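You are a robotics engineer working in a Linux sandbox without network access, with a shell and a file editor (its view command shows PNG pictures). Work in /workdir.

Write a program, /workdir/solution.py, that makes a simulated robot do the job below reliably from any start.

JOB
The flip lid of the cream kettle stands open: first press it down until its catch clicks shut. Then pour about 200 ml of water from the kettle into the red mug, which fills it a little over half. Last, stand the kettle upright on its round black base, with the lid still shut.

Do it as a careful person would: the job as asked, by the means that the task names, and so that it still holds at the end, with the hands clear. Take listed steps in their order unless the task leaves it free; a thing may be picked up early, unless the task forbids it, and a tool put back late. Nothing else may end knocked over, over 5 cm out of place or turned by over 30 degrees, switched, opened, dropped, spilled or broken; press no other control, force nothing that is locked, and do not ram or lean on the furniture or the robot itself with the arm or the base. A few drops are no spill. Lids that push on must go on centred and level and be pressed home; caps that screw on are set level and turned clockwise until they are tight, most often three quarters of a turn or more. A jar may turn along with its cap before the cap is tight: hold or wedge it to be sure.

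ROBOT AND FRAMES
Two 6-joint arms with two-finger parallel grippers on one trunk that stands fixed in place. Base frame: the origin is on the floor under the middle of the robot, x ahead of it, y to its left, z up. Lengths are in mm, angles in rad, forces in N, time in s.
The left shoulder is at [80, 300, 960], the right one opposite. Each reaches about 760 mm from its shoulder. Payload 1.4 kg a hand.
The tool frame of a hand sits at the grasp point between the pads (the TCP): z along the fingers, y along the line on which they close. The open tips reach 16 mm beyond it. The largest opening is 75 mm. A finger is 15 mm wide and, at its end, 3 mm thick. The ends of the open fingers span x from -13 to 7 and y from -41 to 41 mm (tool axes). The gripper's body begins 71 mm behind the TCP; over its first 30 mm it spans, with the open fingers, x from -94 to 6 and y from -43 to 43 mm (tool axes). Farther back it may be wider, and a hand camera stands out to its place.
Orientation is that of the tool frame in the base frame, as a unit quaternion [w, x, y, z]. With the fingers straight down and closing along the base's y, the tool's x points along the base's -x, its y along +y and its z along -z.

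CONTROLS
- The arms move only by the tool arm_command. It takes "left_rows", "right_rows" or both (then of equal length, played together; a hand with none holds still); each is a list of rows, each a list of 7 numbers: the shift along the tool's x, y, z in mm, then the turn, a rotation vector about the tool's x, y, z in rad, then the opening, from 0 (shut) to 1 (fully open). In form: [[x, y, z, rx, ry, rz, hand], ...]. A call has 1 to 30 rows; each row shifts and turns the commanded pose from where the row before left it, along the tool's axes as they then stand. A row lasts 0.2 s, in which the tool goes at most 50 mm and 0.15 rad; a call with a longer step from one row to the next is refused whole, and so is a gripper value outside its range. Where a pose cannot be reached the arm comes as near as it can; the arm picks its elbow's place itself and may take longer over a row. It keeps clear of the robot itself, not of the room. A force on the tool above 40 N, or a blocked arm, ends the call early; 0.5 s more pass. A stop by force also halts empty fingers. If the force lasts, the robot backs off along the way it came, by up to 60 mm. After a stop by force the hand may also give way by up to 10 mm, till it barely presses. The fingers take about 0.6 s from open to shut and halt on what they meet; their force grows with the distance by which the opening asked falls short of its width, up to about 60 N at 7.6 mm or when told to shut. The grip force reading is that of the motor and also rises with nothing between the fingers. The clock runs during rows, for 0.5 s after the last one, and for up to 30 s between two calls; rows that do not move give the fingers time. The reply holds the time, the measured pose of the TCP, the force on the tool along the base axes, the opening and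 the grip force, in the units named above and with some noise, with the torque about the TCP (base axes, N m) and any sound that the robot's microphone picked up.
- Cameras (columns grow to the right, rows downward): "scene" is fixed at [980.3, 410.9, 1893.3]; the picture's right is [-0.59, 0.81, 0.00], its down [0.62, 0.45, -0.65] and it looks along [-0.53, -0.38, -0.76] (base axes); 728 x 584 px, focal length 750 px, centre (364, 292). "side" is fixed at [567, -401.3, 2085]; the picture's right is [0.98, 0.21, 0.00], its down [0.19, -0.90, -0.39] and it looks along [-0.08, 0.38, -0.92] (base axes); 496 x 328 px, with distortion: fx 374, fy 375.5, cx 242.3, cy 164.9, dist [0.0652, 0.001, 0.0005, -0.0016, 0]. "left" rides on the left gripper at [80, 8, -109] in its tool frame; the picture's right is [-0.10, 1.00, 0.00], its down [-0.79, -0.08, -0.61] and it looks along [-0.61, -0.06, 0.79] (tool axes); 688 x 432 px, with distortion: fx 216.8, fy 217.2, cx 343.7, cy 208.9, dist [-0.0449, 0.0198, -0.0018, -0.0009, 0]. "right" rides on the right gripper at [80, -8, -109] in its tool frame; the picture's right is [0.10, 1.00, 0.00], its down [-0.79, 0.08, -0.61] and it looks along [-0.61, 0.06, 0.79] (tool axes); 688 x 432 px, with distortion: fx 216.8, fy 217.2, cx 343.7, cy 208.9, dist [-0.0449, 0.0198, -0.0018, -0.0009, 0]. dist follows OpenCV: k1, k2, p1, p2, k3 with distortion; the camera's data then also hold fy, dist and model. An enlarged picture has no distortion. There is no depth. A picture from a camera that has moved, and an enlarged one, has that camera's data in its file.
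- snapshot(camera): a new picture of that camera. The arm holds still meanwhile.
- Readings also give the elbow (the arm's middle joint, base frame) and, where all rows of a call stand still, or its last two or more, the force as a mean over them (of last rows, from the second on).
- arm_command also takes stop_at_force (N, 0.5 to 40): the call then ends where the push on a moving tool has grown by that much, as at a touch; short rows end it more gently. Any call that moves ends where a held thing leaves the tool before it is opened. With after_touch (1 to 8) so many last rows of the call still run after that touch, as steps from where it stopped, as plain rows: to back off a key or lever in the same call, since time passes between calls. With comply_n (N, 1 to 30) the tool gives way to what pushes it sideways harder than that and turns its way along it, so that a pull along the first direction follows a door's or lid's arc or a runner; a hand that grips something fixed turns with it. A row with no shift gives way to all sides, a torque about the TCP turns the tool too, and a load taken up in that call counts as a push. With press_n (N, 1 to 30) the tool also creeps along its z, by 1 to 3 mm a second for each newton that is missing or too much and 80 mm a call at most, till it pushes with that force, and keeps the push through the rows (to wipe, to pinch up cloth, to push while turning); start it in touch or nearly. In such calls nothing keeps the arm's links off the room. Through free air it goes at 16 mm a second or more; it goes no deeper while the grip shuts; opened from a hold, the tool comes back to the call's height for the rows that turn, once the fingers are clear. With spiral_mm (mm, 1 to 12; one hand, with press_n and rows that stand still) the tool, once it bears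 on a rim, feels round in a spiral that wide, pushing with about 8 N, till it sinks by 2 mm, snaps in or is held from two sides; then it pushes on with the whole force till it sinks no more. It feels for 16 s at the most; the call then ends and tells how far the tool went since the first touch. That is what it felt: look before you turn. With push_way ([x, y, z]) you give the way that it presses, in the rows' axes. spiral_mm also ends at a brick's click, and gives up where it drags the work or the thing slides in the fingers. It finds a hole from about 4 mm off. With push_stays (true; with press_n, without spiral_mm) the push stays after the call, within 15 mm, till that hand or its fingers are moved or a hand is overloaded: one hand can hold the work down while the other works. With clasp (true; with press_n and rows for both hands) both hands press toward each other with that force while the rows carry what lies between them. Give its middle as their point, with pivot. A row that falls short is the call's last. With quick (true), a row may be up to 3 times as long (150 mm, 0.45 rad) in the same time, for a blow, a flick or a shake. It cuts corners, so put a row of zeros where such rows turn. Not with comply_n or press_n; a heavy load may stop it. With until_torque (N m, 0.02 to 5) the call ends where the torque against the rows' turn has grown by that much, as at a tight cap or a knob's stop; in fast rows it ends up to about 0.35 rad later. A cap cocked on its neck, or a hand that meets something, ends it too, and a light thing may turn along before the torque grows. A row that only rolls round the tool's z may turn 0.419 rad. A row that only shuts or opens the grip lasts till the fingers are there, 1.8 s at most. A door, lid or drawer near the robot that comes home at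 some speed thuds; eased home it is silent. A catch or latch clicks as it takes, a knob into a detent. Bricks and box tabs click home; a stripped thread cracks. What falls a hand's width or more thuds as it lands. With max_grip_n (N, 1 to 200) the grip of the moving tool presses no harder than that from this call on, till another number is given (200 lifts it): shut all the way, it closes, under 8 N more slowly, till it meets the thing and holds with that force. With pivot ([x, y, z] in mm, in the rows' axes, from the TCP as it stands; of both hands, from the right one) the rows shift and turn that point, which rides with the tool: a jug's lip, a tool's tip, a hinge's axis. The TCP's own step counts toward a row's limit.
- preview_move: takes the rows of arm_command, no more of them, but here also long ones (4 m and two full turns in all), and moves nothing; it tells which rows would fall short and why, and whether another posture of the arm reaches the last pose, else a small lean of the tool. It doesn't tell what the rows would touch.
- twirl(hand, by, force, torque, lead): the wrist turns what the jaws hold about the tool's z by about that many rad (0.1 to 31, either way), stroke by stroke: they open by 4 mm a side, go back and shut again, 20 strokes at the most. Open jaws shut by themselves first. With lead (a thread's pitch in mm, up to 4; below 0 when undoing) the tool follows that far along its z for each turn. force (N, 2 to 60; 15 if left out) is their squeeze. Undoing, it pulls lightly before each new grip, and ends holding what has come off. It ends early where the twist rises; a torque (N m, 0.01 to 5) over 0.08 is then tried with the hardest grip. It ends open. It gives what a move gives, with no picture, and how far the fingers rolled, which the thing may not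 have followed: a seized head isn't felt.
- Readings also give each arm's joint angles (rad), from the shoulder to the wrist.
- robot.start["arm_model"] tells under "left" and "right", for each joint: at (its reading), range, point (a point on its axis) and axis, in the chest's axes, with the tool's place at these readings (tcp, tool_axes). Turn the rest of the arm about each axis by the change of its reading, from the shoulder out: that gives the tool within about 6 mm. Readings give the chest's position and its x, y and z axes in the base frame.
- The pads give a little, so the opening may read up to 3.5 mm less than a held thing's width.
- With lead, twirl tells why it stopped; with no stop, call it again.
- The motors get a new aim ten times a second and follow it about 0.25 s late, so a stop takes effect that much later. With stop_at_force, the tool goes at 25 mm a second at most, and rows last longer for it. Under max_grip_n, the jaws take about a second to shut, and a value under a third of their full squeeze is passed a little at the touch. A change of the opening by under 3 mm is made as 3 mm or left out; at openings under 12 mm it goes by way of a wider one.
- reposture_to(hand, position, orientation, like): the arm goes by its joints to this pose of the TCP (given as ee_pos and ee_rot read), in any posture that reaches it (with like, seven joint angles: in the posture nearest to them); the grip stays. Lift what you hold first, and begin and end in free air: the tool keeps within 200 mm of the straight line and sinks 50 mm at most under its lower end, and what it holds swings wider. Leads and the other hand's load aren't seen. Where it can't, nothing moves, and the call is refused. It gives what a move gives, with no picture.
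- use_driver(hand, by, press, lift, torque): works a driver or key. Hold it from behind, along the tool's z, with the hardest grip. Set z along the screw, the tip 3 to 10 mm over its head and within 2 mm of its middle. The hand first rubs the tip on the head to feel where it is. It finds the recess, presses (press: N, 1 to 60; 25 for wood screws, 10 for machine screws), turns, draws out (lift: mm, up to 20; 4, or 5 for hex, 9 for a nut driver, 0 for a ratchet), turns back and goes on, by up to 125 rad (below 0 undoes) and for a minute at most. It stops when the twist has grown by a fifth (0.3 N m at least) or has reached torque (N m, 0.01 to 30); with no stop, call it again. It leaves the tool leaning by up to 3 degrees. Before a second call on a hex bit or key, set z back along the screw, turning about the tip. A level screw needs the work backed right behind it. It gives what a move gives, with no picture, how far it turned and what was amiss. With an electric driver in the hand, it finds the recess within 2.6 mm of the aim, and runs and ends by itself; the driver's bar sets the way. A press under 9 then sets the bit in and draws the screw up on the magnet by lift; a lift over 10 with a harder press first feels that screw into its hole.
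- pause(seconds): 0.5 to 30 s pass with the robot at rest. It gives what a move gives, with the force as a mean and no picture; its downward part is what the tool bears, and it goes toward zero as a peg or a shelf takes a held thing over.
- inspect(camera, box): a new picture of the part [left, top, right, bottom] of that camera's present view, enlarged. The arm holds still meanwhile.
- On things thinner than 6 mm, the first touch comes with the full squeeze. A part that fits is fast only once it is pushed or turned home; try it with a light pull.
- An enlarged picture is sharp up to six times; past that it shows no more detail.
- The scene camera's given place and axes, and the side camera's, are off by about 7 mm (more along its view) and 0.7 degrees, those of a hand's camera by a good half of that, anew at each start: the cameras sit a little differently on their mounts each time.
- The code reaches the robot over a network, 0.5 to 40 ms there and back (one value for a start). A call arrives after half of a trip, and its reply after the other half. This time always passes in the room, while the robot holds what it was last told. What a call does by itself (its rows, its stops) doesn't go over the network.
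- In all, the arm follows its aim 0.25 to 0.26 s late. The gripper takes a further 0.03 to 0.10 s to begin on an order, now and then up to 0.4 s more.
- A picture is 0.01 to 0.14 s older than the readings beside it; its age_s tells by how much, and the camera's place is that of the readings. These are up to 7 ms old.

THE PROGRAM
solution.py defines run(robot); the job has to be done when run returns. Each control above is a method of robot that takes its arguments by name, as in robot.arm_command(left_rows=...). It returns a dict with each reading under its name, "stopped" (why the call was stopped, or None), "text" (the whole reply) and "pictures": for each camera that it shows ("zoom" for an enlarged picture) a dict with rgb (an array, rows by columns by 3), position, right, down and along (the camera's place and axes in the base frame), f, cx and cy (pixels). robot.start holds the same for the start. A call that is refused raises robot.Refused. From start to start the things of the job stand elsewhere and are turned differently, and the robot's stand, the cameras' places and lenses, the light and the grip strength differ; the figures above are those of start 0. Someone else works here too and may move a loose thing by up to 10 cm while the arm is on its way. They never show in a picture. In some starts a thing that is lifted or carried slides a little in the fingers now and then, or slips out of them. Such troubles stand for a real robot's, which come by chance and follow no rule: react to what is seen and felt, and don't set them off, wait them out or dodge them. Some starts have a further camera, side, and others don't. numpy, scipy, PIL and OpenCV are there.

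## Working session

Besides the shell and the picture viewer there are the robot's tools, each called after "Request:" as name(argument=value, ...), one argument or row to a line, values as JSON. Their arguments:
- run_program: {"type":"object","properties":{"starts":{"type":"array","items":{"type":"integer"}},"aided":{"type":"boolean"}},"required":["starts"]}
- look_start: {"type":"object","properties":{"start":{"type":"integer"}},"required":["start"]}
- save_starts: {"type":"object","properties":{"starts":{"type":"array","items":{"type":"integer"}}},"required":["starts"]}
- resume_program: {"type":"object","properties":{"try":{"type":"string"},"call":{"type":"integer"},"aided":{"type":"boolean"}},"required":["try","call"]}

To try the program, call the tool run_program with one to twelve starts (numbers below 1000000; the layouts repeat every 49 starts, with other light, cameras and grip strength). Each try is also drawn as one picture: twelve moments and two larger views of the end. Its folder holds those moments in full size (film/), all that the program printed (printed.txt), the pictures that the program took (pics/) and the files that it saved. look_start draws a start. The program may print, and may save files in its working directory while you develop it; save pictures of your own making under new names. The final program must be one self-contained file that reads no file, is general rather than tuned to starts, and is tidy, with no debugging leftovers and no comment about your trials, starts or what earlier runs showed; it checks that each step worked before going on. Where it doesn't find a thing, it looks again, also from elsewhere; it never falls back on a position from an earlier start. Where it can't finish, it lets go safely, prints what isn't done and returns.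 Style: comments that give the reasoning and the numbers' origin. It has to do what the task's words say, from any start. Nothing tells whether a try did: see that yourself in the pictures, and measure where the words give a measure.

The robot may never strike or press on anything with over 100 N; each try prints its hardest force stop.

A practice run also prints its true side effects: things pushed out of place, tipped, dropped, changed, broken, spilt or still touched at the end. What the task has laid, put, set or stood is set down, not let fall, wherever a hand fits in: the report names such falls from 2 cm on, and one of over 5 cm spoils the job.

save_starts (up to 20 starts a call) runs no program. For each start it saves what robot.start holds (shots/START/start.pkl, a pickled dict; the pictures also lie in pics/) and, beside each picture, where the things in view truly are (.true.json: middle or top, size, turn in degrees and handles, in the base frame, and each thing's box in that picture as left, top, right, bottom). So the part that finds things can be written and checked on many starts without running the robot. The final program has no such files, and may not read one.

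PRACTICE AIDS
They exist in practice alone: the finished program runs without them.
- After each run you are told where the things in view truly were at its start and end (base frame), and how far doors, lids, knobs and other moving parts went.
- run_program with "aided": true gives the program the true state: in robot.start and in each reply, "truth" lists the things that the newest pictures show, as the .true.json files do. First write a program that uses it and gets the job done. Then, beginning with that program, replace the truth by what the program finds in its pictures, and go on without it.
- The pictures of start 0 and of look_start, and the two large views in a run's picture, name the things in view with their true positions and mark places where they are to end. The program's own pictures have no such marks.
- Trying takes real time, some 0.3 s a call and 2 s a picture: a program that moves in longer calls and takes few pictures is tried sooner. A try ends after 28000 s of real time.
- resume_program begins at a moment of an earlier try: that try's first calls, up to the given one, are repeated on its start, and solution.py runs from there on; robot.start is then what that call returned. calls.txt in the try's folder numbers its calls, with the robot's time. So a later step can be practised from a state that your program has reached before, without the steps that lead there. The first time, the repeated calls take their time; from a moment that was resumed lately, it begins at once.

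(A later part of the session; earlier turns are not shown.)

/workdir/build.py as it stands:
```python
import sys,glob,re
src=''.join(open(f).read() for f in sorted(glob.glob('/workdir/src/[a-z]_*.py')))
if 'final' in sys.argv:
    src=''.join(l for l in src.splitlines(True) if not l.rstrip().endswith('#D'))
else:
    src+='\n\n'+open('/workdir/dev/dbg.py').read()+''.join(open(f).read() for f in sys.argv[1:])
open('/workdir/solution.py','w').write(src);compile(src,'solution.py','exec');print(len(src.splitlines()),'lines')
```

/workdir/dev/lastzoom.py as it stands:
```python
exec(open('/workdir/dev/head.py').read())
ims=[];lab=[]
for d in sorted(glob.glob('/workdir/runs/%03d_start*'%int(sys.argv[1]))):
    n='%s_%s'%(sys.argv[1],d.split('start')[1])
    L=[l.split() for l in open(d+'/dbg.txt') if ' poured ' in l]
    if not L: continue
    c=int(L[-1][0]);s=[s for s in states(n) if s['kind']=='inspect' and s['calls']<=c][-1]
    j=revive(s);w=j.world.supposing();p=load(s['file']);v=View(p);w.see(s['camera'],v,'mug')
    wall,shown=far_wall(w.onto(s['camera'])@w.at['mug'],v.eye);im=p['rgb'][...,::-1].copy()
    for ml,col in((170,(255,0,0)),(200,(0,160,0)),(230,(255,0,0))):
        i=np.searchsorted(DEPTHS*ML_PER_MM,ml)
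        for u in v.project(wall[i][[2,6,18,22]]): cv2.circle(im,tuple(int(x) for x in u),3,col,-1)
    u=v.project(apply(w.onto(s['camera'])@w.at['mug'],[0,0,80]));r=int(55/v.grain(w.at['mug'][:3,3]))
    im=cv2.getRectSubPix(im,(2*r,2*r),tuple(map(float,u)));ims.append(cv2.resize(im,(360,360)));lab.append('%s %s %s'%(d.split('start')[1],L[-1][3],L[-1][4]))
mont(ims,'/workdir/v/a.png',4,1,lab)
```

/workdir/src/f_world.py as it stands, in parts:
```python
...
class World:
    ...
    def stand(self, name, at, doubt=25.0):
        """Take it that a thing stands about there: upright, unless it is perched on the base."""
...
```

Request:
run_program(
  starts=[147,148,149,150,151,152,153,154,155,156,157,158],
)

```text
start 147: the program ran to its end; ended at 208 s after 265 calls; force stops 0; side effects: none; picture: runs/053_start147/film.png
truly, at the start (base frame, mm): kettle lid middle [574.0, 40.0, 1186.0], turned to 81.8 degrees (shut 0.0, open 82.0); kettle middle [596.0, 41.0, 1028.0], turned -178.0 degrees; mug middle [531.0, -262.0, 977.0], turned 15.0 degrees; kettle base middle [539.0, 298.0, 941.0], turned 163.0 degrees; kettle switch middle [568.0, 137.0, 952.0], turned to 0.0 degrees (shut 0.0, open 14.0); assembly bench third drawer middle [556.0, 300.0, 762.0], slid to 0.0 (shut 0.0, open 379.0); bench sponge middle [650.0, -350.0, 945.0]
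truly, at the end (base frame, mm): kettle lid middle [545.0, 292.0, 1145.0], turned to -0.0 degrees (shut 0.0, open 82.0); kettle middle [559.0, 268.0, 1044.0], turned -59.0 degrees; mug middle [531.0, -262.0, 977.0], turned 15.0 degrees; kettle base middle [539.0, 298.0, 941.0], turned 164.0 degrees; kettle switch middle [489.0, 198.0, 968.0], turned to 0.0 degrees (shut 0.0, open 14.0)
truly, parts that move: kettle lid turns from 0 (shut) to 82 (open) degrees: 81.8 at the start, -0 to 81.8 on the way, -0 at the end; kettle switch turns from 0 (shut) to 14 (open) degrees: 0 at the start, 0 to 0 on the way, 0 at the end; assembly bench third drawer slides from 0 (shut) to 379 (open) mm: 0 at the start, 0 to 0 on the way, 0 at the end; drilling jig clamp turns from 0 (shut) to 90 (open) degrees: -0 at the start, -0 to -0 on the way, -0 at the end; drilling jig wing screw turns from 0 (shut) to 1440 (open) degrees: 0 at the start, 0 to 0 on the way, 0 at the end; fuse tester test button slides from 0 (shut) to 5 (open) mm: -0 at the start, -0 to -0 on the way, -0 at the end; assembly bench fourth drawer slides from 0 (shut) to 379 (open) mm: 0 at the start, 0 to 0 on the way, 0 at the end; impact driver spindle turns from 0 (shut) to 360 (open) degrees: -0 at the start, -0 to -0 on the way, -0 at the end
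Done: the mug holds about 199 ml.

start 148: the program ran to its end; ended at 161 s after 209 calls; force stops 0; side effects: none; picture: runs/053_start148/film.png
truly, at the start (base frame, mm): kettle lid middle [506.0, -98.0, 1186.0], turned to 81.8 degrees (shut 0.0, open 82.0); kettle middle [527.0, -103.0, 1028.0], turned 164.0 degrees; mug middle [600.0, -304.0, 977.0], turned 138.0 degrees; kettle base middle [549.0, 141.0, 941.0], turned -131.0 degrees; battery pack middle [542.0, 544.0, 966.0], turned 138.0 degrees; cordless drill pack right latch middle [575.0, 521.0, 1000.0], turned to -0.0 degrees (shut 0.0, open 8.0); kettle switch middle [531.0, -4.0, 952.0], turned to 0.0 degrees (shut 0.0, open 14.0); assembly bench third drawer middle [556.0, 150.0, 762.0], slid to 0.0 (shut 0.0, open 379.0); assembly bench fourth drawer middle [556.0, -450.0, 762.0], slid to 0.0 (shut 0.0, open 379.0); bench sponge middle [650.0, -500.0, 945.0]
truly, at the end (base frame, mm): kettle lid middle [548.0, 142.0, 1145.0], turned to -0.0 degrees (shut 0.0, open 82.0); kettle middle [520.0, 137.0, 1044.0], turned -170.0 degrees; mug middle [600.0, -304.0, 977.0], turned 138.0 degrees; kettle base middle [549.0, 141.0, 941.0], turned -131.0 degrees; kettle switch middle [481.0, 229.0, 968.0], turned to 0.0 degrees (shut 0.0, open 14.0)
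truly, parts that move: kettle lid turns from 0 (shut) to 82 (open) degrees: 81.8 at the start, -0 to 81.8 on the way, -0 at the end; cordless drill pack right latch turns from 0 (shut) to 8 (open) degrees: -0 at the start, -0 to -0 on the way, -0 at the end; kettle switch turns from 0 (shut) to 14 (open) degrees: 0 at the start, 0 to 0 on the way, 0 at the end; assembly bench third drawer slides from 0 (shut) to 379 (open) mm: 0 at the start, 0 to 0 on the way, 0 at the end; assembly bench fourth drawer slides from 0 (shut) to 379 (open) mm: 0 at the start, 0 to 0 on the way, 0 at the end; drilling jig clamp turns from 0 (shut) to 90 (open) degrees: -0 at the start, -0 to -0 on the way, -0 at the end; drilling jig wing screw turns from 0 (shut) to 1440 (open) degrees: 0 at the start, 0 to 0 on the way, 0 at the end; impact driver spindle turns from 0 (shut) to 360 (open) degrees: -0 at the start, -0 to -0 on the way, -0 at the end
Done: the mug holds about 201 ml.

start 149: the program ran to its end; ended at 189 s after 223 calls; force stops 0; side effects: none; picture: runs/053_start149/film.png
truly, at the start (base frame, mm): kettle lid middle [459.0, -80.0, 1186.0], turned to 81.8 degrees (shut 0.0, open 82.0); kettle middle [473.0, -63.0, 1028.0], turned -130.0 degrees; mug middle [470.0, -298.0, 977.0], turned -109.0 degrees; kettle base middle [519.0, 228.0, 941.0], turned -82.0 degrees; kettle switch middle [383.0, -19.0, 952.0], turned to 0.0 degrees (shut 0.0, open 14.0); assembly bench third drawer middle [556.0, 200.0, 762.0], slid to 0.0 (shut 0.0, open 379.0); battery pack middle [542.0, 594.0, 966.0], turned 138.0 degrees; cordless drill pack right latch middle [575.0, 571.0, 1000.0], turned to -0.0 degrees (shut 0.0, open 8.0); bench sponge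 middle [650.0, -450.0, 945.0]; assembly bench fourth drawer middle [556.0, -400.0, 762.0], slid to 0.0 (shut 0.0, open 379.0)
truly, at the end (base frame, mm): kettle lid middle [514.0, 228.0, 1145.0], turned to -0.0 degrees (shut 0.0, open 82.0); kettle middle [486.0, 228.0, 1044.0], turned -180.0 degrees; mug middle [470.0, -298.0, 977.0], turned -109.0 degrees; kettle base middle [519.0, 228.0, 941.0], turned -82.0 degrees; kettle switch middle [462.0, 325.0, 968.0], turned to 0.0 degrees (shut 0.0, open 14.0)
truly, parts that move: kettle lid turns from 0 (shut) to 82 (open) degrees: 81.8 at the start, -0 to 81.8 on the way, -0 at the end; kettle switch turns from 0 (shut) to 14 (open) degrees: 0 at the start, 0 to 0 on the way, 0 at the end; assembly bench third drawer slides from 0 (shut) to 379 (open) mm: 0 at the start, 0 to 0 on the way, 0 at the end; cordless drill pack right latch turns from 0 (shut) to 8 (open) degrees: -0 at the start, -0 to -0 on the way, -0 at the end; assembly bench fourth drawer slides from 0 (shut) to 379 (open) mm: 0 at the start, 0 to 0 on the way, 0 at the end; impact driver spindle turns from 0 (shut) to 360 (open) degrees: -0 at the start, -0 to -0 on the way, -0 at the end
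Done: the mug holds about 203 ml.

start 150: the program ran to its end; ended at 249 s after 289 calls; force stops 0; side effects: none; picture: runs/053_start150/film.png
truly, at the start (base frame, mm): kettle lid middle [655.0, -59.0, 1186.0], turned to 81.8 degrees (shut 0.0, open 82.0); kettle middle [633.0, -61.0, 1028.0], turned 5.0 degrees; mug middle [426.0, -212.0, 977.0], turned -83.0 degrees; kettle base middle [585.0, 187.0, 942.0], turned 48.0 degrees; battery pack middle [542.0, 594.0, 966.0], turned 138.0 degrees; assembly bench third drawer middle [556.0, 200.0, 762.0], slid to 0.0 (shut 0.0, open 379.0); cordless drill pack right latch middle [575.0, 571.0, 1000.0], turned to -0.0 degrees (shut 0.0, open 8.0); bench sponge middle [650.0, -450.0, 945.0]; assembly bench fourth drawer middle [556.0, -400.0, 762.0], slid to 0.0 (shut 0.0, open 379.0)
truly, at the end (base frame, mm): kettle lid middle [588.0, 187.0, 1146.0], turned to -0.0 degrees (shut 0.0, open 82.0); kettle middle [604.0, 211.0, 1045.0], turned 58.0 degrees; mug middle [426.0, -212.0, 977.0], turned -83.0 degrees; kettle base middle [585.0, 187.0, 942.0], turned 48.0 degrees
truly, parts that move: kettle lid turns from 0 (shut) to 82 (open) degrees: 81.8 at the start, -0 to 81.8 on the way, -0 at the end; assembly bench third drawer slides from 0 (shut) to 379 (open) mm: 0 at the start, 0 to 0 on the way, 0 at the end; cordless drill pack right latch turns from 0 (shut) to 8 (open) degrees: -0 at the start, -0 to -0 on the way, -0 at the end; assembly bench fourth drawer slides from 0 (shut) to 379 (open) mm: 0 at the start, 0 to 0 on the way, 0 at the end; kettle switch turns from 0 (shut) to 14 (open) degrees: 0 at the start, 0 to 0 on the way, 0 at the end; drilling jig clamp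 turns from 0 (shut) to 90 (open) degrees: -0 at the start, -0 to -0 on the way, -0 at the end; drilling jig wing screw turns from 0 (shut) to 1440 (open) degrees: 0 at the start, 0 to 0 on the way, 0 at the end; fuse tester test button slides from 0 (shut) to 5 (open) mm: -0 at the start, -0 to -0 on the way, -0 at the end
Done: the mug holds about 200 ml.

start 151: the program ran to its end; ended at 200 s after 241 calls; force stops 0; side effects: none; picture: runs/053_start151/film.png
truly, at the start (base frame, mm): kettle lid middle [471.0, -2.0, 1186.0], turned to 81.8 degrees (shut 0.0, open 82.0); kettle middle [492.0, 2.0, 1028.0], turned -171.0 degrees; mug middle [549.0, -230.0, 977.0], turned 164.0 degrees; kettle base middle [724.0, 254.0, 941.0], turned 72.0 degrees; kettle switch middle [453.0, 94.0, 952.0], turned to 0.0 degrees (shut 0.0, open 14.0); assembly bench third drawer middle [556.0, 300.0, 762.0], slid to 0.0 (shut 0.0, open 379.0); bench sponge middle [650.0, -350.0, 945.0]; assembly bench fourth drawer middle [556.0, -300.0, 762.0], slid to 0.0 (shut 0.0, open 379.0)
truly, at the end (base frame, mm): kettle lid middle [723.0, 246.0, 1145.0], turned to -0.0 degrees (shut 0.0, open 82.0); kettle middle [708.0, 222.0, 1044.0], turned -121.0 degrees; mug middle [549.0, -230.0, 977.0], turned 164.0 degrees; kettle base middle [724.0, 254.0, 941.0], turned 73.0 degrees; kettle switch middle [613.0, 251.0, 968.0], turned to 0.0 degrees (shut 0.0, open 14.0)
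truly, parts that move: kettle lid turns from 0 (shut) to 82 (open) degrees: 81.8 at the start, -0 to 81.8 on the way, -0 at the end; kettle switch turns from 0 (shut) to 14 (open) degrees: 0 at the start, 0 to 0 on the way, 0 at the end; assembly bench third drawer slides from 0 (shut) to 379 (open) mm: 0 at the start, 0 to 0 on the way, 0 at the end; assembly bench fourth drawer slides from 0 (shut) to 379 (open) mm: 0 at the start, 0 to 0 on the way, 0 at the end; drilling jig clamp turns from 0 (shut) to 90 (open) degrees: -0 at the start, -0 to -0 on the way, -0 at the end; drilling jig wing screw turns from 0 (shut) to 1440 (open) degrees: 0 at the start, 0 to 0 on the way, 0 at the end; impact driver spindle turns from 0 (shut) to 360 (open) degrees: -0 at the start, -0 to -0 on the way, -0 at the end
Done: the mug holds about 199 ml.

start 152: the program ran to its end; ended at 181 s after 228 calls; force stops 0; side effects: none; picture: runs/053_start152/film.png
truly, at the start (base frame, mm): kettle lid middle [515.0, -186.0, 1186.0], turned to 81.8 degrees (shut 0.0, open 82.0); kettle middle [494.0, -183.0, 1028.0], turned -11.0 degrees; mug middle [500.0, -433.0, 977.0], turned -130.0 degrees; kettle base middle [522.0, 167.0, 942.0], turned 127.0 degrees; battery pack middle [492.0, 544.0, 966.0], turned 138.0 degrees; cordless drill pack right latch middle [525.0, 521.0, 1000.0], turned to -0.0 degrees (shut 0.0, open 8.0); kettle switch middle [500.0, -282.0, 952.0], turned to 0.0 degrees (shut 0.0, open 14.0); assembly bench third drawer middle [506.0, 150.0, 762.0], slid to 0.0 (shut 0.0, open 379.0); bench sponge middle [600.0, -500.0, 945.0]; assembly bench fourth drawer middle [506.0, -450.0, 762.0], slid to 0.0 (shut 0.0, open 379.0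); cartridge fuse middle [660.0, -460.0, 941.0], turned -106.0 degrees; cartridge fuse middle [660.0, -360.0, 941.0], turned -74.0 degrees
truly, at the end (base frame, mm): kettle lid middle [517.0, 164.0, 1146.0], turned to -0.0 degrees (shut 0.0, open 82.0); kettle middle [491.0, 160.0, 1044.0], turned -170.0 degrees; mug middle [500.0, -433.0, 977.0], turned -130.0 degrees; kettle base middle [522.0, 167.0, 942.0], turned 127.0 degrees; kettle switch middle [451.0, 251.0, 968.0], turned to 0.0 degrees (shut 0.0, open 14.0)
truly, parts that move: kettle lid turns from 0 (shut) to 82 (open) degrees: 81.8 at the start, -0 to 81.8 on the way, -0 at the end; cordless drill pack right latch turns from 0 (shut) to 8 (open) degrees: -0 at the start, -0 to -0 on the way, -0 at the end; kettle switch turns from 0 (shut) to 14 (open) degrees: 0 at the start, 0 to 0 on the way, 0 at the end; assembly bench third drawer slides from 0 (shut) to 379 (open) mm: 0 at the start, 0 to 0 on the way, 0 at the end; assembly bench fourth drawer slides from 0 (shut) to 379 (open) mm: 0 at the start, 0 to 0 on the way, 0 at the end; drilling jig clamp turns from 0 (shut) to 90 (open) degrees: -0 at the start, -0 to -0 on the way, -0 at the end; drilling jig wing screw turns from 0 (shut) to 1440 (open) degrees: 0 at the start, 0 to 0 on the way, 0 at the end; impact driver spindle turns from 0 (shut) to 360 (open) degrees: -0 at the start, -0 to -0 on the way, -0 at the end
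Done: the mug holds about 197 ml.

start 153: the program ran to its end; ended at 175 s after 211 calls; force stops 0; side effects: none; picture: runs/053_start153/film.png
truly, at the start (base frame, mm): kettle lid middle [465.0, -139.0, 1186.0], turned to 81.8 degrees (shut 0.0, open 82.0); kettle middle [485.0, -146.0, 1028.0], turned 160.0 degrees; mug middle [546.0, -336.0, 977.0], turned 74.0 degrees; kettle base middle [476.0, 108.0, 941.0], turned -83.0 degrees; battery pack middle [542.0, 544.0, 966.0], turned 138.0 degrees; cordless drill pack right latch middle [575.0, 521.0, 1000.0], turned to -0.0 degrees (shut 0.0, open 8.0); assembly bench third drawer middle [556.0, 150.0, 762.0], slid to 0.0 (shut 0.0, open 379.0); kettle switch middle [496.0, -47.0, 952.0], turned to 0.0 degrees (shut 0.0, open 14.0); assembly bench fourth drawer middle [556.0, -450.0, 762.0], slid to 0.0 (shut 0.0, open 379.0); bench sponge middle [650.0, -500.0, 945.0]
truly, at the end (base frame, mm): kettle lid middle [477.0, 105.0, 1145.0], turned to -0.0 degrees (shut 0.0, open 82.0); kettle middle [483.0, 78.0, 1044.0], turned -75.0 degrees; mug middle [546.0, -336.0, 977.0], turned 74.0 degrees; kettle base middle [476.0, 108.0, 941.0], turned -83.0 degrees
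truly, parts that move: kettle lid turns from 0 (shut) to 82 (open) degrees: 81.8 at the start, -0 to 81.8 on the way, -0 at the end; cordless drill pack right latch turns from 0 (shut) to 8 (open) degrees: -0 at the start, -0 to -0 on the way, -0 at the end; assembly bench third drawer slides from 0 (shut) to 379 (open) mm: 0 at the start, 0 to 0 on the way, 0 at the end; kettle switch turns from 0 (shut) to 14 (open) degrees: 0 at the start, 0 to 0 on the way, 0 at the end; assembly bench fourth drawer slides from 0 (shut) to 379 (open) mm: 0 at the start, 0 to 0 on the way, 0 at the end; drilling jig clamp turns from 0 (shut) to 90 (open) degrees: -0 at the start, -0 to -0 on the way, -0 at the end; fuse tester test button slides from 0 (shut) to 5 (open) mm: -0 at the start, -0 to -0 on the way, -0 at the end
Done: the mug holds about 204 ml.

start 154: the program ran to its end; ended at 157 s after 203 calls; force stops 0; side effects: none; picture: runs/053_start154/film.png
truly, at the start (base frame, mm): kettle lid middle [481.0, -59.0, 1186.0], turned to 81.8 degrees (shut 0.0, open 82.0); kettle middle [502.0, -63.0, 1028.0], turned 169.0 degrees; mug middle [503.0, -257.0, 977.0], turned 168.0 degrees; kettle base middle [569.0, 153.0, 941.0], turned 82.0 degrees; kettle switch middle [497.0, 36.0, 952.0], turned to 0.0 degrees (shut 0.0, open 14.0); cordless drill pack right latch middle [525.0, 571.0, 1000.0], turned to -0.0 degrees (shut 0.0, open 8.0); assembly bench third drawer middle [506.0, 200.0, 762.0], slid to 0.0 (shut 0.0, open 379.0); battery pack middle [492.0, 594.0, 966.0], turned 138.0 degrees; bench sponge middle [600.0, -450.0, 945.0]; assembly bench fourth drawer middle [506.0, -400.0, 762.0], slid to 0.0 (shut 0.0, open 379.0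); cartridge fuse middle [660.0, -410.0, 941.0], turned -106.0 degrees
truly, at the end (base frame, mm): kettle lid middle [567.0, 148.0, 1145.0], turned to -0.0 degrees (shut 0.0, open 82.0); kettle middle [540.0, 144.0, 1044.0], turned -170.0 degrees; mug middle [503.0, -257.0, 977.0], turned 168.0 degrees; kettle base middle [569.0, 153.0, 941.0], turned 82.0 degrees; kettle switch middle [499.0, 235.0, 968.0], turned to 0.0 degrees (shut 0.0, open 14.0)
truly, parts that move: kettle lid turns from 0 (shut) to 82 (open) degrees: 81.8 at the start, -0 to 81.8 on the way, -0 at the end; kettle switch turns from 0 (shut) to 14 (open) degrees: 0 at the start, 0 to 0 on the way, 0 at the end; cordless drill pack right latch turns from 0 (shut) to 8 (open) degrees: -0 at the start, -0 to -0 on the way, -0 at the end; assembly bench third drawer slides from 0 (shut) to 379 (open) mm: 0 at the start, 0 to 0 on the way, 0 at the end; assembly bench fourth drawer slides from 0 (shut) to 379 (open) mm: 0 at the start, 0 to 0 on the way, 0 at the end; drilling jig clamp turns from 0 (shut) to 90 (open) degrees: -0 at the start, -0 to -0 on the way, -0 at the end; drilling jig wing screw turns from 0 (shut) to 1440 (open) degrees: 0 at the start, 0 to 0 on the way, 0 at the end; fuse tester test button slides from 0 (shut) to 5 (open) mm: -0 at the start, -0 to -0 on the way, -0 at the end
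Done: the mug holds about 200 ml.

start 155: the program ran to its end; ended at 230 s after 264 calls; force stops 0; side effects: none; picture: runs/053_start155/film.png
truly, at the start (base frame, mm): kettle lid middle [523.0, -109.0, 1186.0], turned to 81.8 degrees (shut 0.0, open 82.0); kettle middle [501.0, -109.0, 1028.0], turned -1.0 degrees; mug middle [403.0, -272.0, 977.0], turned 87.0 degrees; kettle base middle [693.0, 108.0, 942.0], turned -151.0 degrees; battery pack middle [542.0, 544.0, 966.0], turned 138.0 degrees; cordless drill pack right latch middle [575.0, 521.0, 1000.0], turned to -0.0 degrees (shut 0.0, open 8.0); kettle switch middle [524.0, -206.0, 952.0], turned to 0.0 degrees (shut 0.0, open 14.0); assembly bench third drawer middle [556.0, 150.0, 762.0], slid to 0.0 (shut 0.0, open 379.0); assembly bench fourth drawer middle [556.0, -450.0, 762.0], slid to 0.0 (shut 0.0, open 379.0); bench sponge middle [650.0, -500.0, 945.0]
truly, at the end (base frame, mm): kettle lid middle [693.0, 112.0, 1146.0], turned to -0.0 degrees (shut 0.0, open 82.0); kettle middle [679.0, 137.0, 1045.0], turned 122.0 degrees; mug middle [403.0, -272.0, 977.0], turned 87.0 degrees; kettle base middle [693.0, 108.0, 942.0], turned -151.0 degrees
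truly, parts that move: kettle lid turns from 0 (shut) to 82 (open) degrees: 81.8 at the start, -0 to 81.8 on the way, -0 at the end; cordless drill pack right latch turns from 0 (shut) to 8 (open) degrees: -0 at the start, -0 to -0 on the way, -0 at the end; kettle switch turns from 0 (shut) to 14 (open) degrees: 0 at the start, 0 to 0 on the way, 0 at the end; assembly bench third drawer slides from 0 (shut) to 379 (open) mm: 0 at the start, 0 to 0 on the way, 0 at the end; assembly bench fourth drawer slides from 0 (shut) to 379 (open) mm: 0 at the start, 0 to 0 on the way, 0 at the end; impact driver spindle turns from 0 (shut) to 360 (open) degrees: -0 at the start, -0 to -0 on the way, -0 at the end; impact driver trigger slides from 0 (shut) to 8 (open) mm: -0 at the start, -0 to -0 on the way, -0 at the end
Done: the mug holds about 198 ml.

start 156: the program ran to its end; ended at 166 s after 211 calls; force stops 0; side effects: none; picture: runs/053_start156/film.png
truly, at the start (base frame, mm): kettle lid middle [511.0, -52.0, 1186.0], turned to 81.8 degrees (shut 0.0, open 82.0); kettle middle [532.0, -47.0, 1028.0], turned -168.0 degrees; mug middle [544.0, -243.0, 977.0], turned 71.0 degrees; kettle base middle [463.0, 225.0, 941.0], turned -21.0 degrees; kettle switch middle [489.0, 42.0, 952.0], turned to 0.0 degrees (shut 0.0, open 14.0); cordless drill pack right latch middle [525.0, 571.0, 1000.0], turned to -0.0 degrees (shut 0.0, open 8.0); assembly bench third drawer middle [506.0, 200.0, 762.0], slid to 0.0 (shut 0.0, open 379.0); battery pack middle [492.0, 594.0, 966.0], turned 138.0 degrees; bench sponge middle [600.0, -450.0, 945.0]; assembly bench fourth drawer middle [506.0, -400.0, 762.0], slid to 0.0 (shut 0.0, open 379.0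); cartridge fuse middle [660.0, -410.0, 941.0], turned -106.0 degrees
truly, at the end (base frame, mm): kettle lid middle [458.0, 225.0, 1145.0], turned to -0.0 degrees (shut 0.0, open 82.0); kettle middle [430.0, 219.0, 1044.0], turned -166.0 degrees; mug middle [544.0, -243.0, 977.0], turned 71.0 degrees; kettle base middle [463.0, 225.0, 941.0], turned -21.0 degrees; kettle switch middle [384.0, 307.0, 968.0], turned to 0.0 degrees (shut 0.0, open 14.0)
truly, parts that move: kettle lid turns from 0 (shut) to 82 (open) degrees: 81.8 at the start, -0 to 81.8 on the way, -0 at the end; kettle switch turns from 0 (shut) to 14 (open) degrees: 0 at the start, 0 to 0 on the way, 0 at the end; cordless drill pack right latch turns from 0 (shut) to 8 (open) degrees: -0 at the start, -0 to -0 on the way, -0 at the end; assembly bench third drawer slides from 0 (shut) to 379 (open) mm: 0 at the start, 0 to 0 on the way, 0 at the end; assembly bench fourth drawer slides from 0 (shut) to 379 (open) mm: 0 at the start, 0 to 0 on the way, 0 at the end; drilling jig clamp turns from 0 (shut) to 90 (open) degrees: -0 at the start, -0 to -0 on the way, -0 at the end; drilling jig wing screw turns from 0 (shut) to 1440 (open) degrees: 0 at the start, 0 to 0 on the way, 0 at the end; fuse tester test button slides from 0 (shut) to 5 (open) mm: -0 at the start, -0 to -0 on the way, -0 at the end
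Done: the mug holds about 203 ml.

start 157: the program ran to its end; ended at 213 s after 243 calls; force stops 0; side effects: none; picture: runs/053_start157/film.png
truly, at the start (base frame, mm): kettle lid middle [682.0, -46.0, 1186.0], turned to 81.8 degrees (shut 0.0, open 82.0); kettle middle [682.0, -24.0, 1028.0], turned -92.0 degrees; mug middle [509.0, -310.0, 977.0], turned -60.0 degrees; kettle base middle [459.0, 179.0, 941.0], turned -40.0 degrees; battery pack middle [542.0, 594.0, 966.0], turned 138.0 degrees; assembly bench third drawer middle [556.0, 200.0, 762.0], slid to 0.0 (shut 0.0, open 379.0); cordless drill pack right latch middle [575.0, 571.0, 1000.0], turned to -0.0 degrees (shut 0.0, open 8.0); bench sponge middle [650.0, -450.0, 945.0]; assembly bench fourth drawer middle [556.0, -400.0, 762.0], slid to 0.0 (shut 0.0, open 379.0)
truly, at the end (base frame, mm): kettle lid middle [454.0, 181.0, 1145.0], turned to -0.0 degrees (shut 0.0, open 82.0); kettle middle [427.0, 174.0, 1044.0], turned -166.0 degrees; mug middle [509.0, -310.0, 977.0], turned -60.0 degrees; kettle base middle [459.0, 179.0, 941.0], turned -41.0 degrees; kettle switch middle [380.0, 262.0, 968.0], turned to 0.0 degrees (shut 0.0, open 14.0)
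truly, parts that move: kettle lid turns from 0 (shut) to 82 (open) degrees: 81.8 at the start, -0 to 81.8 on the way, -0 at the end; assembly bench third drawer slides from 0 (shut) to 379 (open) mm: 0 at the start, 0 to 0 on the way, 0 at the end; cordless drill pack right latch turns from 0 (shut) to 8 (open) degrees: -0 at the start, -0 to -0 on the way, -0 at the end; assembly bench fourth drawer slides from 0 (shut) to 379 (open) mm: 0 at the start, 0 to 0 on the way, 0 at the end; kettle switch turns from 0 (shut) to 14 (open) degrees: 0 at the start, 0 to 0 on the way, 0 at the end; drilling jig clamp turns from 0 (shut) to 90 (open) degrees: -0 at the start, -0 to -0 on the way, -0 at the end; fuse tester test button slides from 0 (shut) to 5 (open) mm: -0 at the start, -0 to -0 on the way, -0 at the end; drilling jig wing screw turns from 0 (shut) to 1440 (open) degrees: 0 at the start, 0 to 0 on the way, 0 at the end
Done: the mug holds about 200 ml.

start 158: the program ran to its end; ended at 206 s after 256 calls; force stops 0; side effects: none; picture: runs/053_start158/film.png
truly, at the start (base frame, mm): kettle lid middle [584.0, 43.0, 1186.0], turned to 81.8 degrees (shut 0.0, open 82.0); kettle middle [604.0, 33.0, 1028.0], turned 151.0 degrees; mug middle [586.0, -296.0, 977.0], turned -121.0 degrees; kettle base middle [562.0, 294.0, 941.0], turned -28.0 degrees; brass elbow middle [613.0, 358.0, 746.0], turned -90.0 degrees; brass nipple middle [600.0, 428.0, 758.0], turned -90.0 degrees; assembly bench fourth drawer middle [656.0, -300.0, 762.0], slid to 0.0 (shut 0.0, open 379.0); assembly bench third drawer middle [656.0, 300.0, 762.0], slid to 0.0 (shut 0.0, open 379.0); kettle switch middle [630.0, 129.0, 952.0], turned to 0.0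 degrees (shut 0.0, open 14.0); bench sponge middle [750.0, -350.0, 945.0]
truly, at the end (base frame, mm): kettle lid middle [560.0, 292.0, 1145.0], turned to -0.0 degrees (shut 0.0, open 82.0); kettle middle [565.0, 265.0, 1044.0], turned -78.0 degrees; mug middle [586.0, -296.0, 977.0], turned -121.0 degrees; kettle base middle [562.0, 294.0, 941.0], turned -28.0 degrees; kettle switch middle [476.0, 221.0, 968.0], turned to 0.0 degrees (shut 0.0, open 14.0)
truly, parts that move: kettle lid turns from 0 (shut) to 82 (open) degrees: 81.8 at the start, -0 to 81.8 on the way, -0 at the end; assembly bench fourth drawer slides from 0 (shut) to 379 (open) mm: 0 at the start, 0 to 0 on the way, 0 at the end; assembly bench third drawer slides from 0 (shut) to 379 (open) mm: 0 at the start, 0 to 0 on the way, 0 at the end; kettle switch turns from 0 (shut) to 14 (open) degrees: 0 at the start, 0 to 0 on the way, 0 at the end; drilling jig clamp turns from 0 (shut) to 90 (open) degrees: -0 at the start, -0 to -0 on the way, -0 at the end
Done: the mug holds about 199 ml.
```

```bash
cd /workdir; grep -c . runs/053_start*/dbg.txt | tr '\n' ' '; echo; grep -H "SETBACK\|RESYNC\|STOP\|sunk\|no mug\|doubt\|searched\|still missing" runs/053_start*/dbg.txt | cut -c10-170; grep -H "poured" runs/053_start*/dbg.txt | cut -c10-70; python dev/lastzoom.py 53
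```

```text
runs/053_start147/dbg.txt:58 runs/053_start148/dbg.txt:40 runs/053_start149/dbg.txt:45 runs/053_start150/dbg.txt:61 runs/053_start151/dbg.txt:49 runs/053_start152/dbg.txt:45 runs/053_start153/dbg.txt:41 runs/053_start154/dbg.txt:39 runs/053_start155/dbg.txt:51 runs/053_start156/dbg.txt:42 runs/053_start157/dbg.txt:56 runs/053_start158/dbg.txt:55 
start158/dbg.txt:42 57s doubt False [True, True]
start158/dbg.txt:42 57s searched right kettle True
start147/dbg.txt:178 130s poured scene 199 199 [ 343. -146. 1
start148/dbg.txt:180 133s poured scene 201 201 [ 445. -182. 1
start149/dbg.txt:193 156s poured left 203 198 [ 300. -156. 10
start150/dbg.txt:208 166s poured left 200 200 [ 238.  -95. 10
start151/dbg.txt:177 137s poured scene 199 199 [ 375. -134. 1
start152/dbg.txt:199 153s poured scene 197 191 [ 381. -253. 1
start153/dbg.txt:188 150s poured left 204 204 [ 374. -463. 10
start154/dbg.txt:174 130s poured scene 200 194 [ 331. -147. 1
start155/dbg.txt:206 166s poured left 198 193 [ 245. -153. 10
start156/dbg.txt:189 144s poured scene 203 203 [ 358. -141. 1
start157/dbg.txt:214 184s poured scene 200 200 [ 334. -157. 1
start158/dbg.txt:183 136s poured scene 199 193 [ 412. -158. 1
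```

View /workdir/v/a.png

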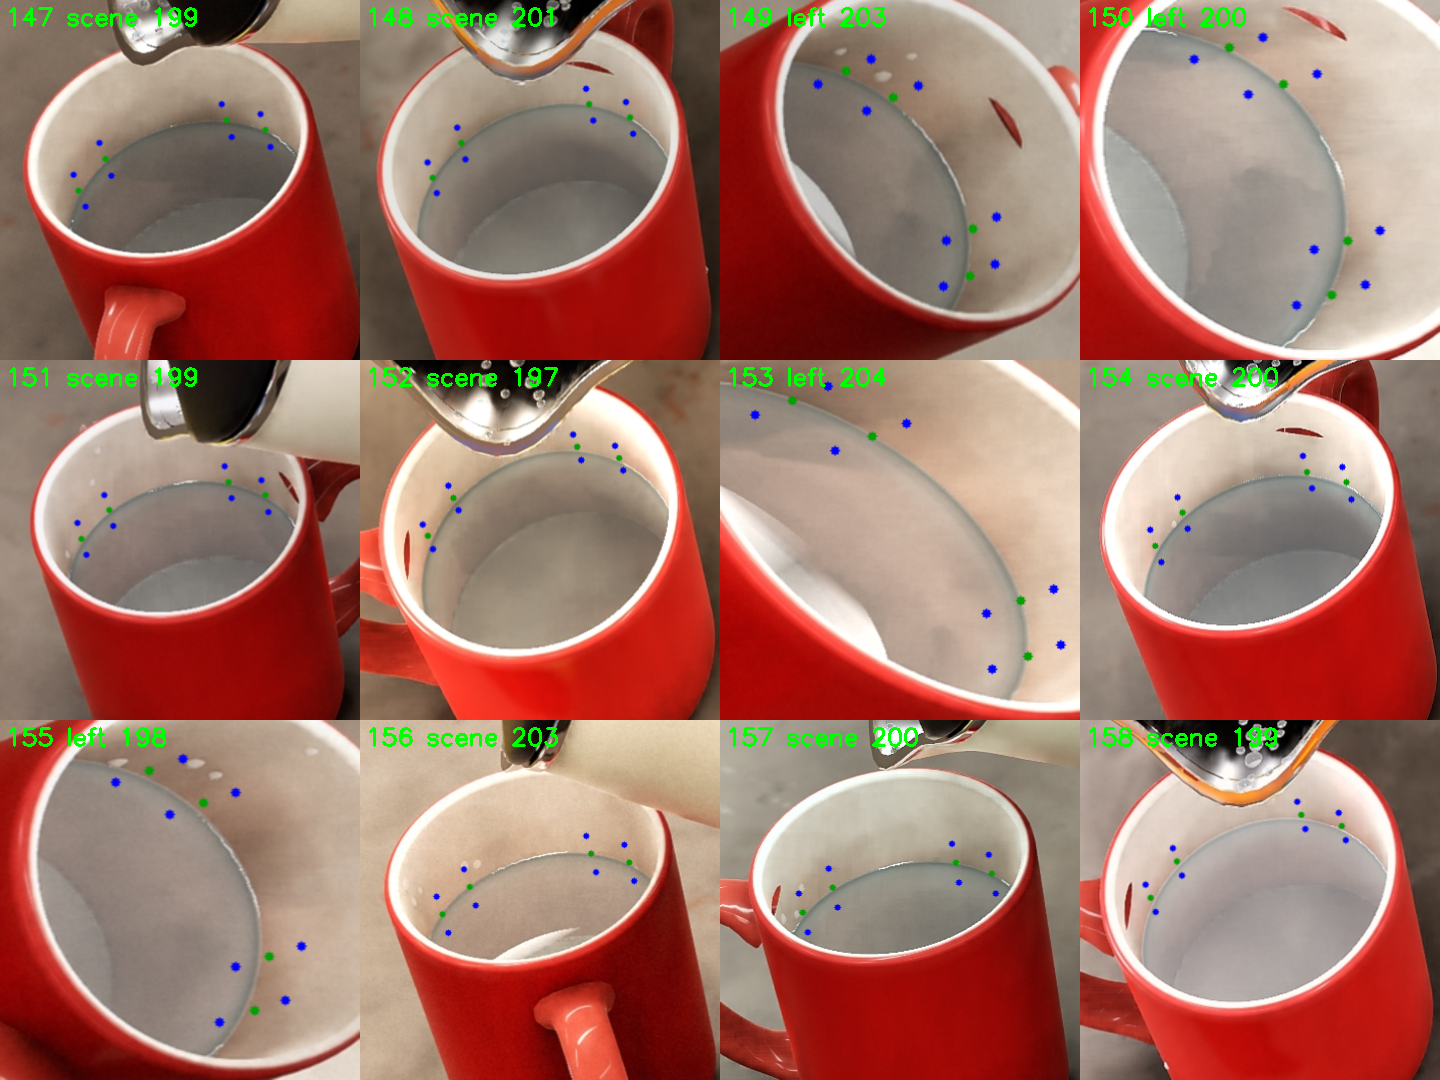

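```bash
cd /workdir && cp -r src dev/src_053
python build.py
```

```text
1890 lines
```

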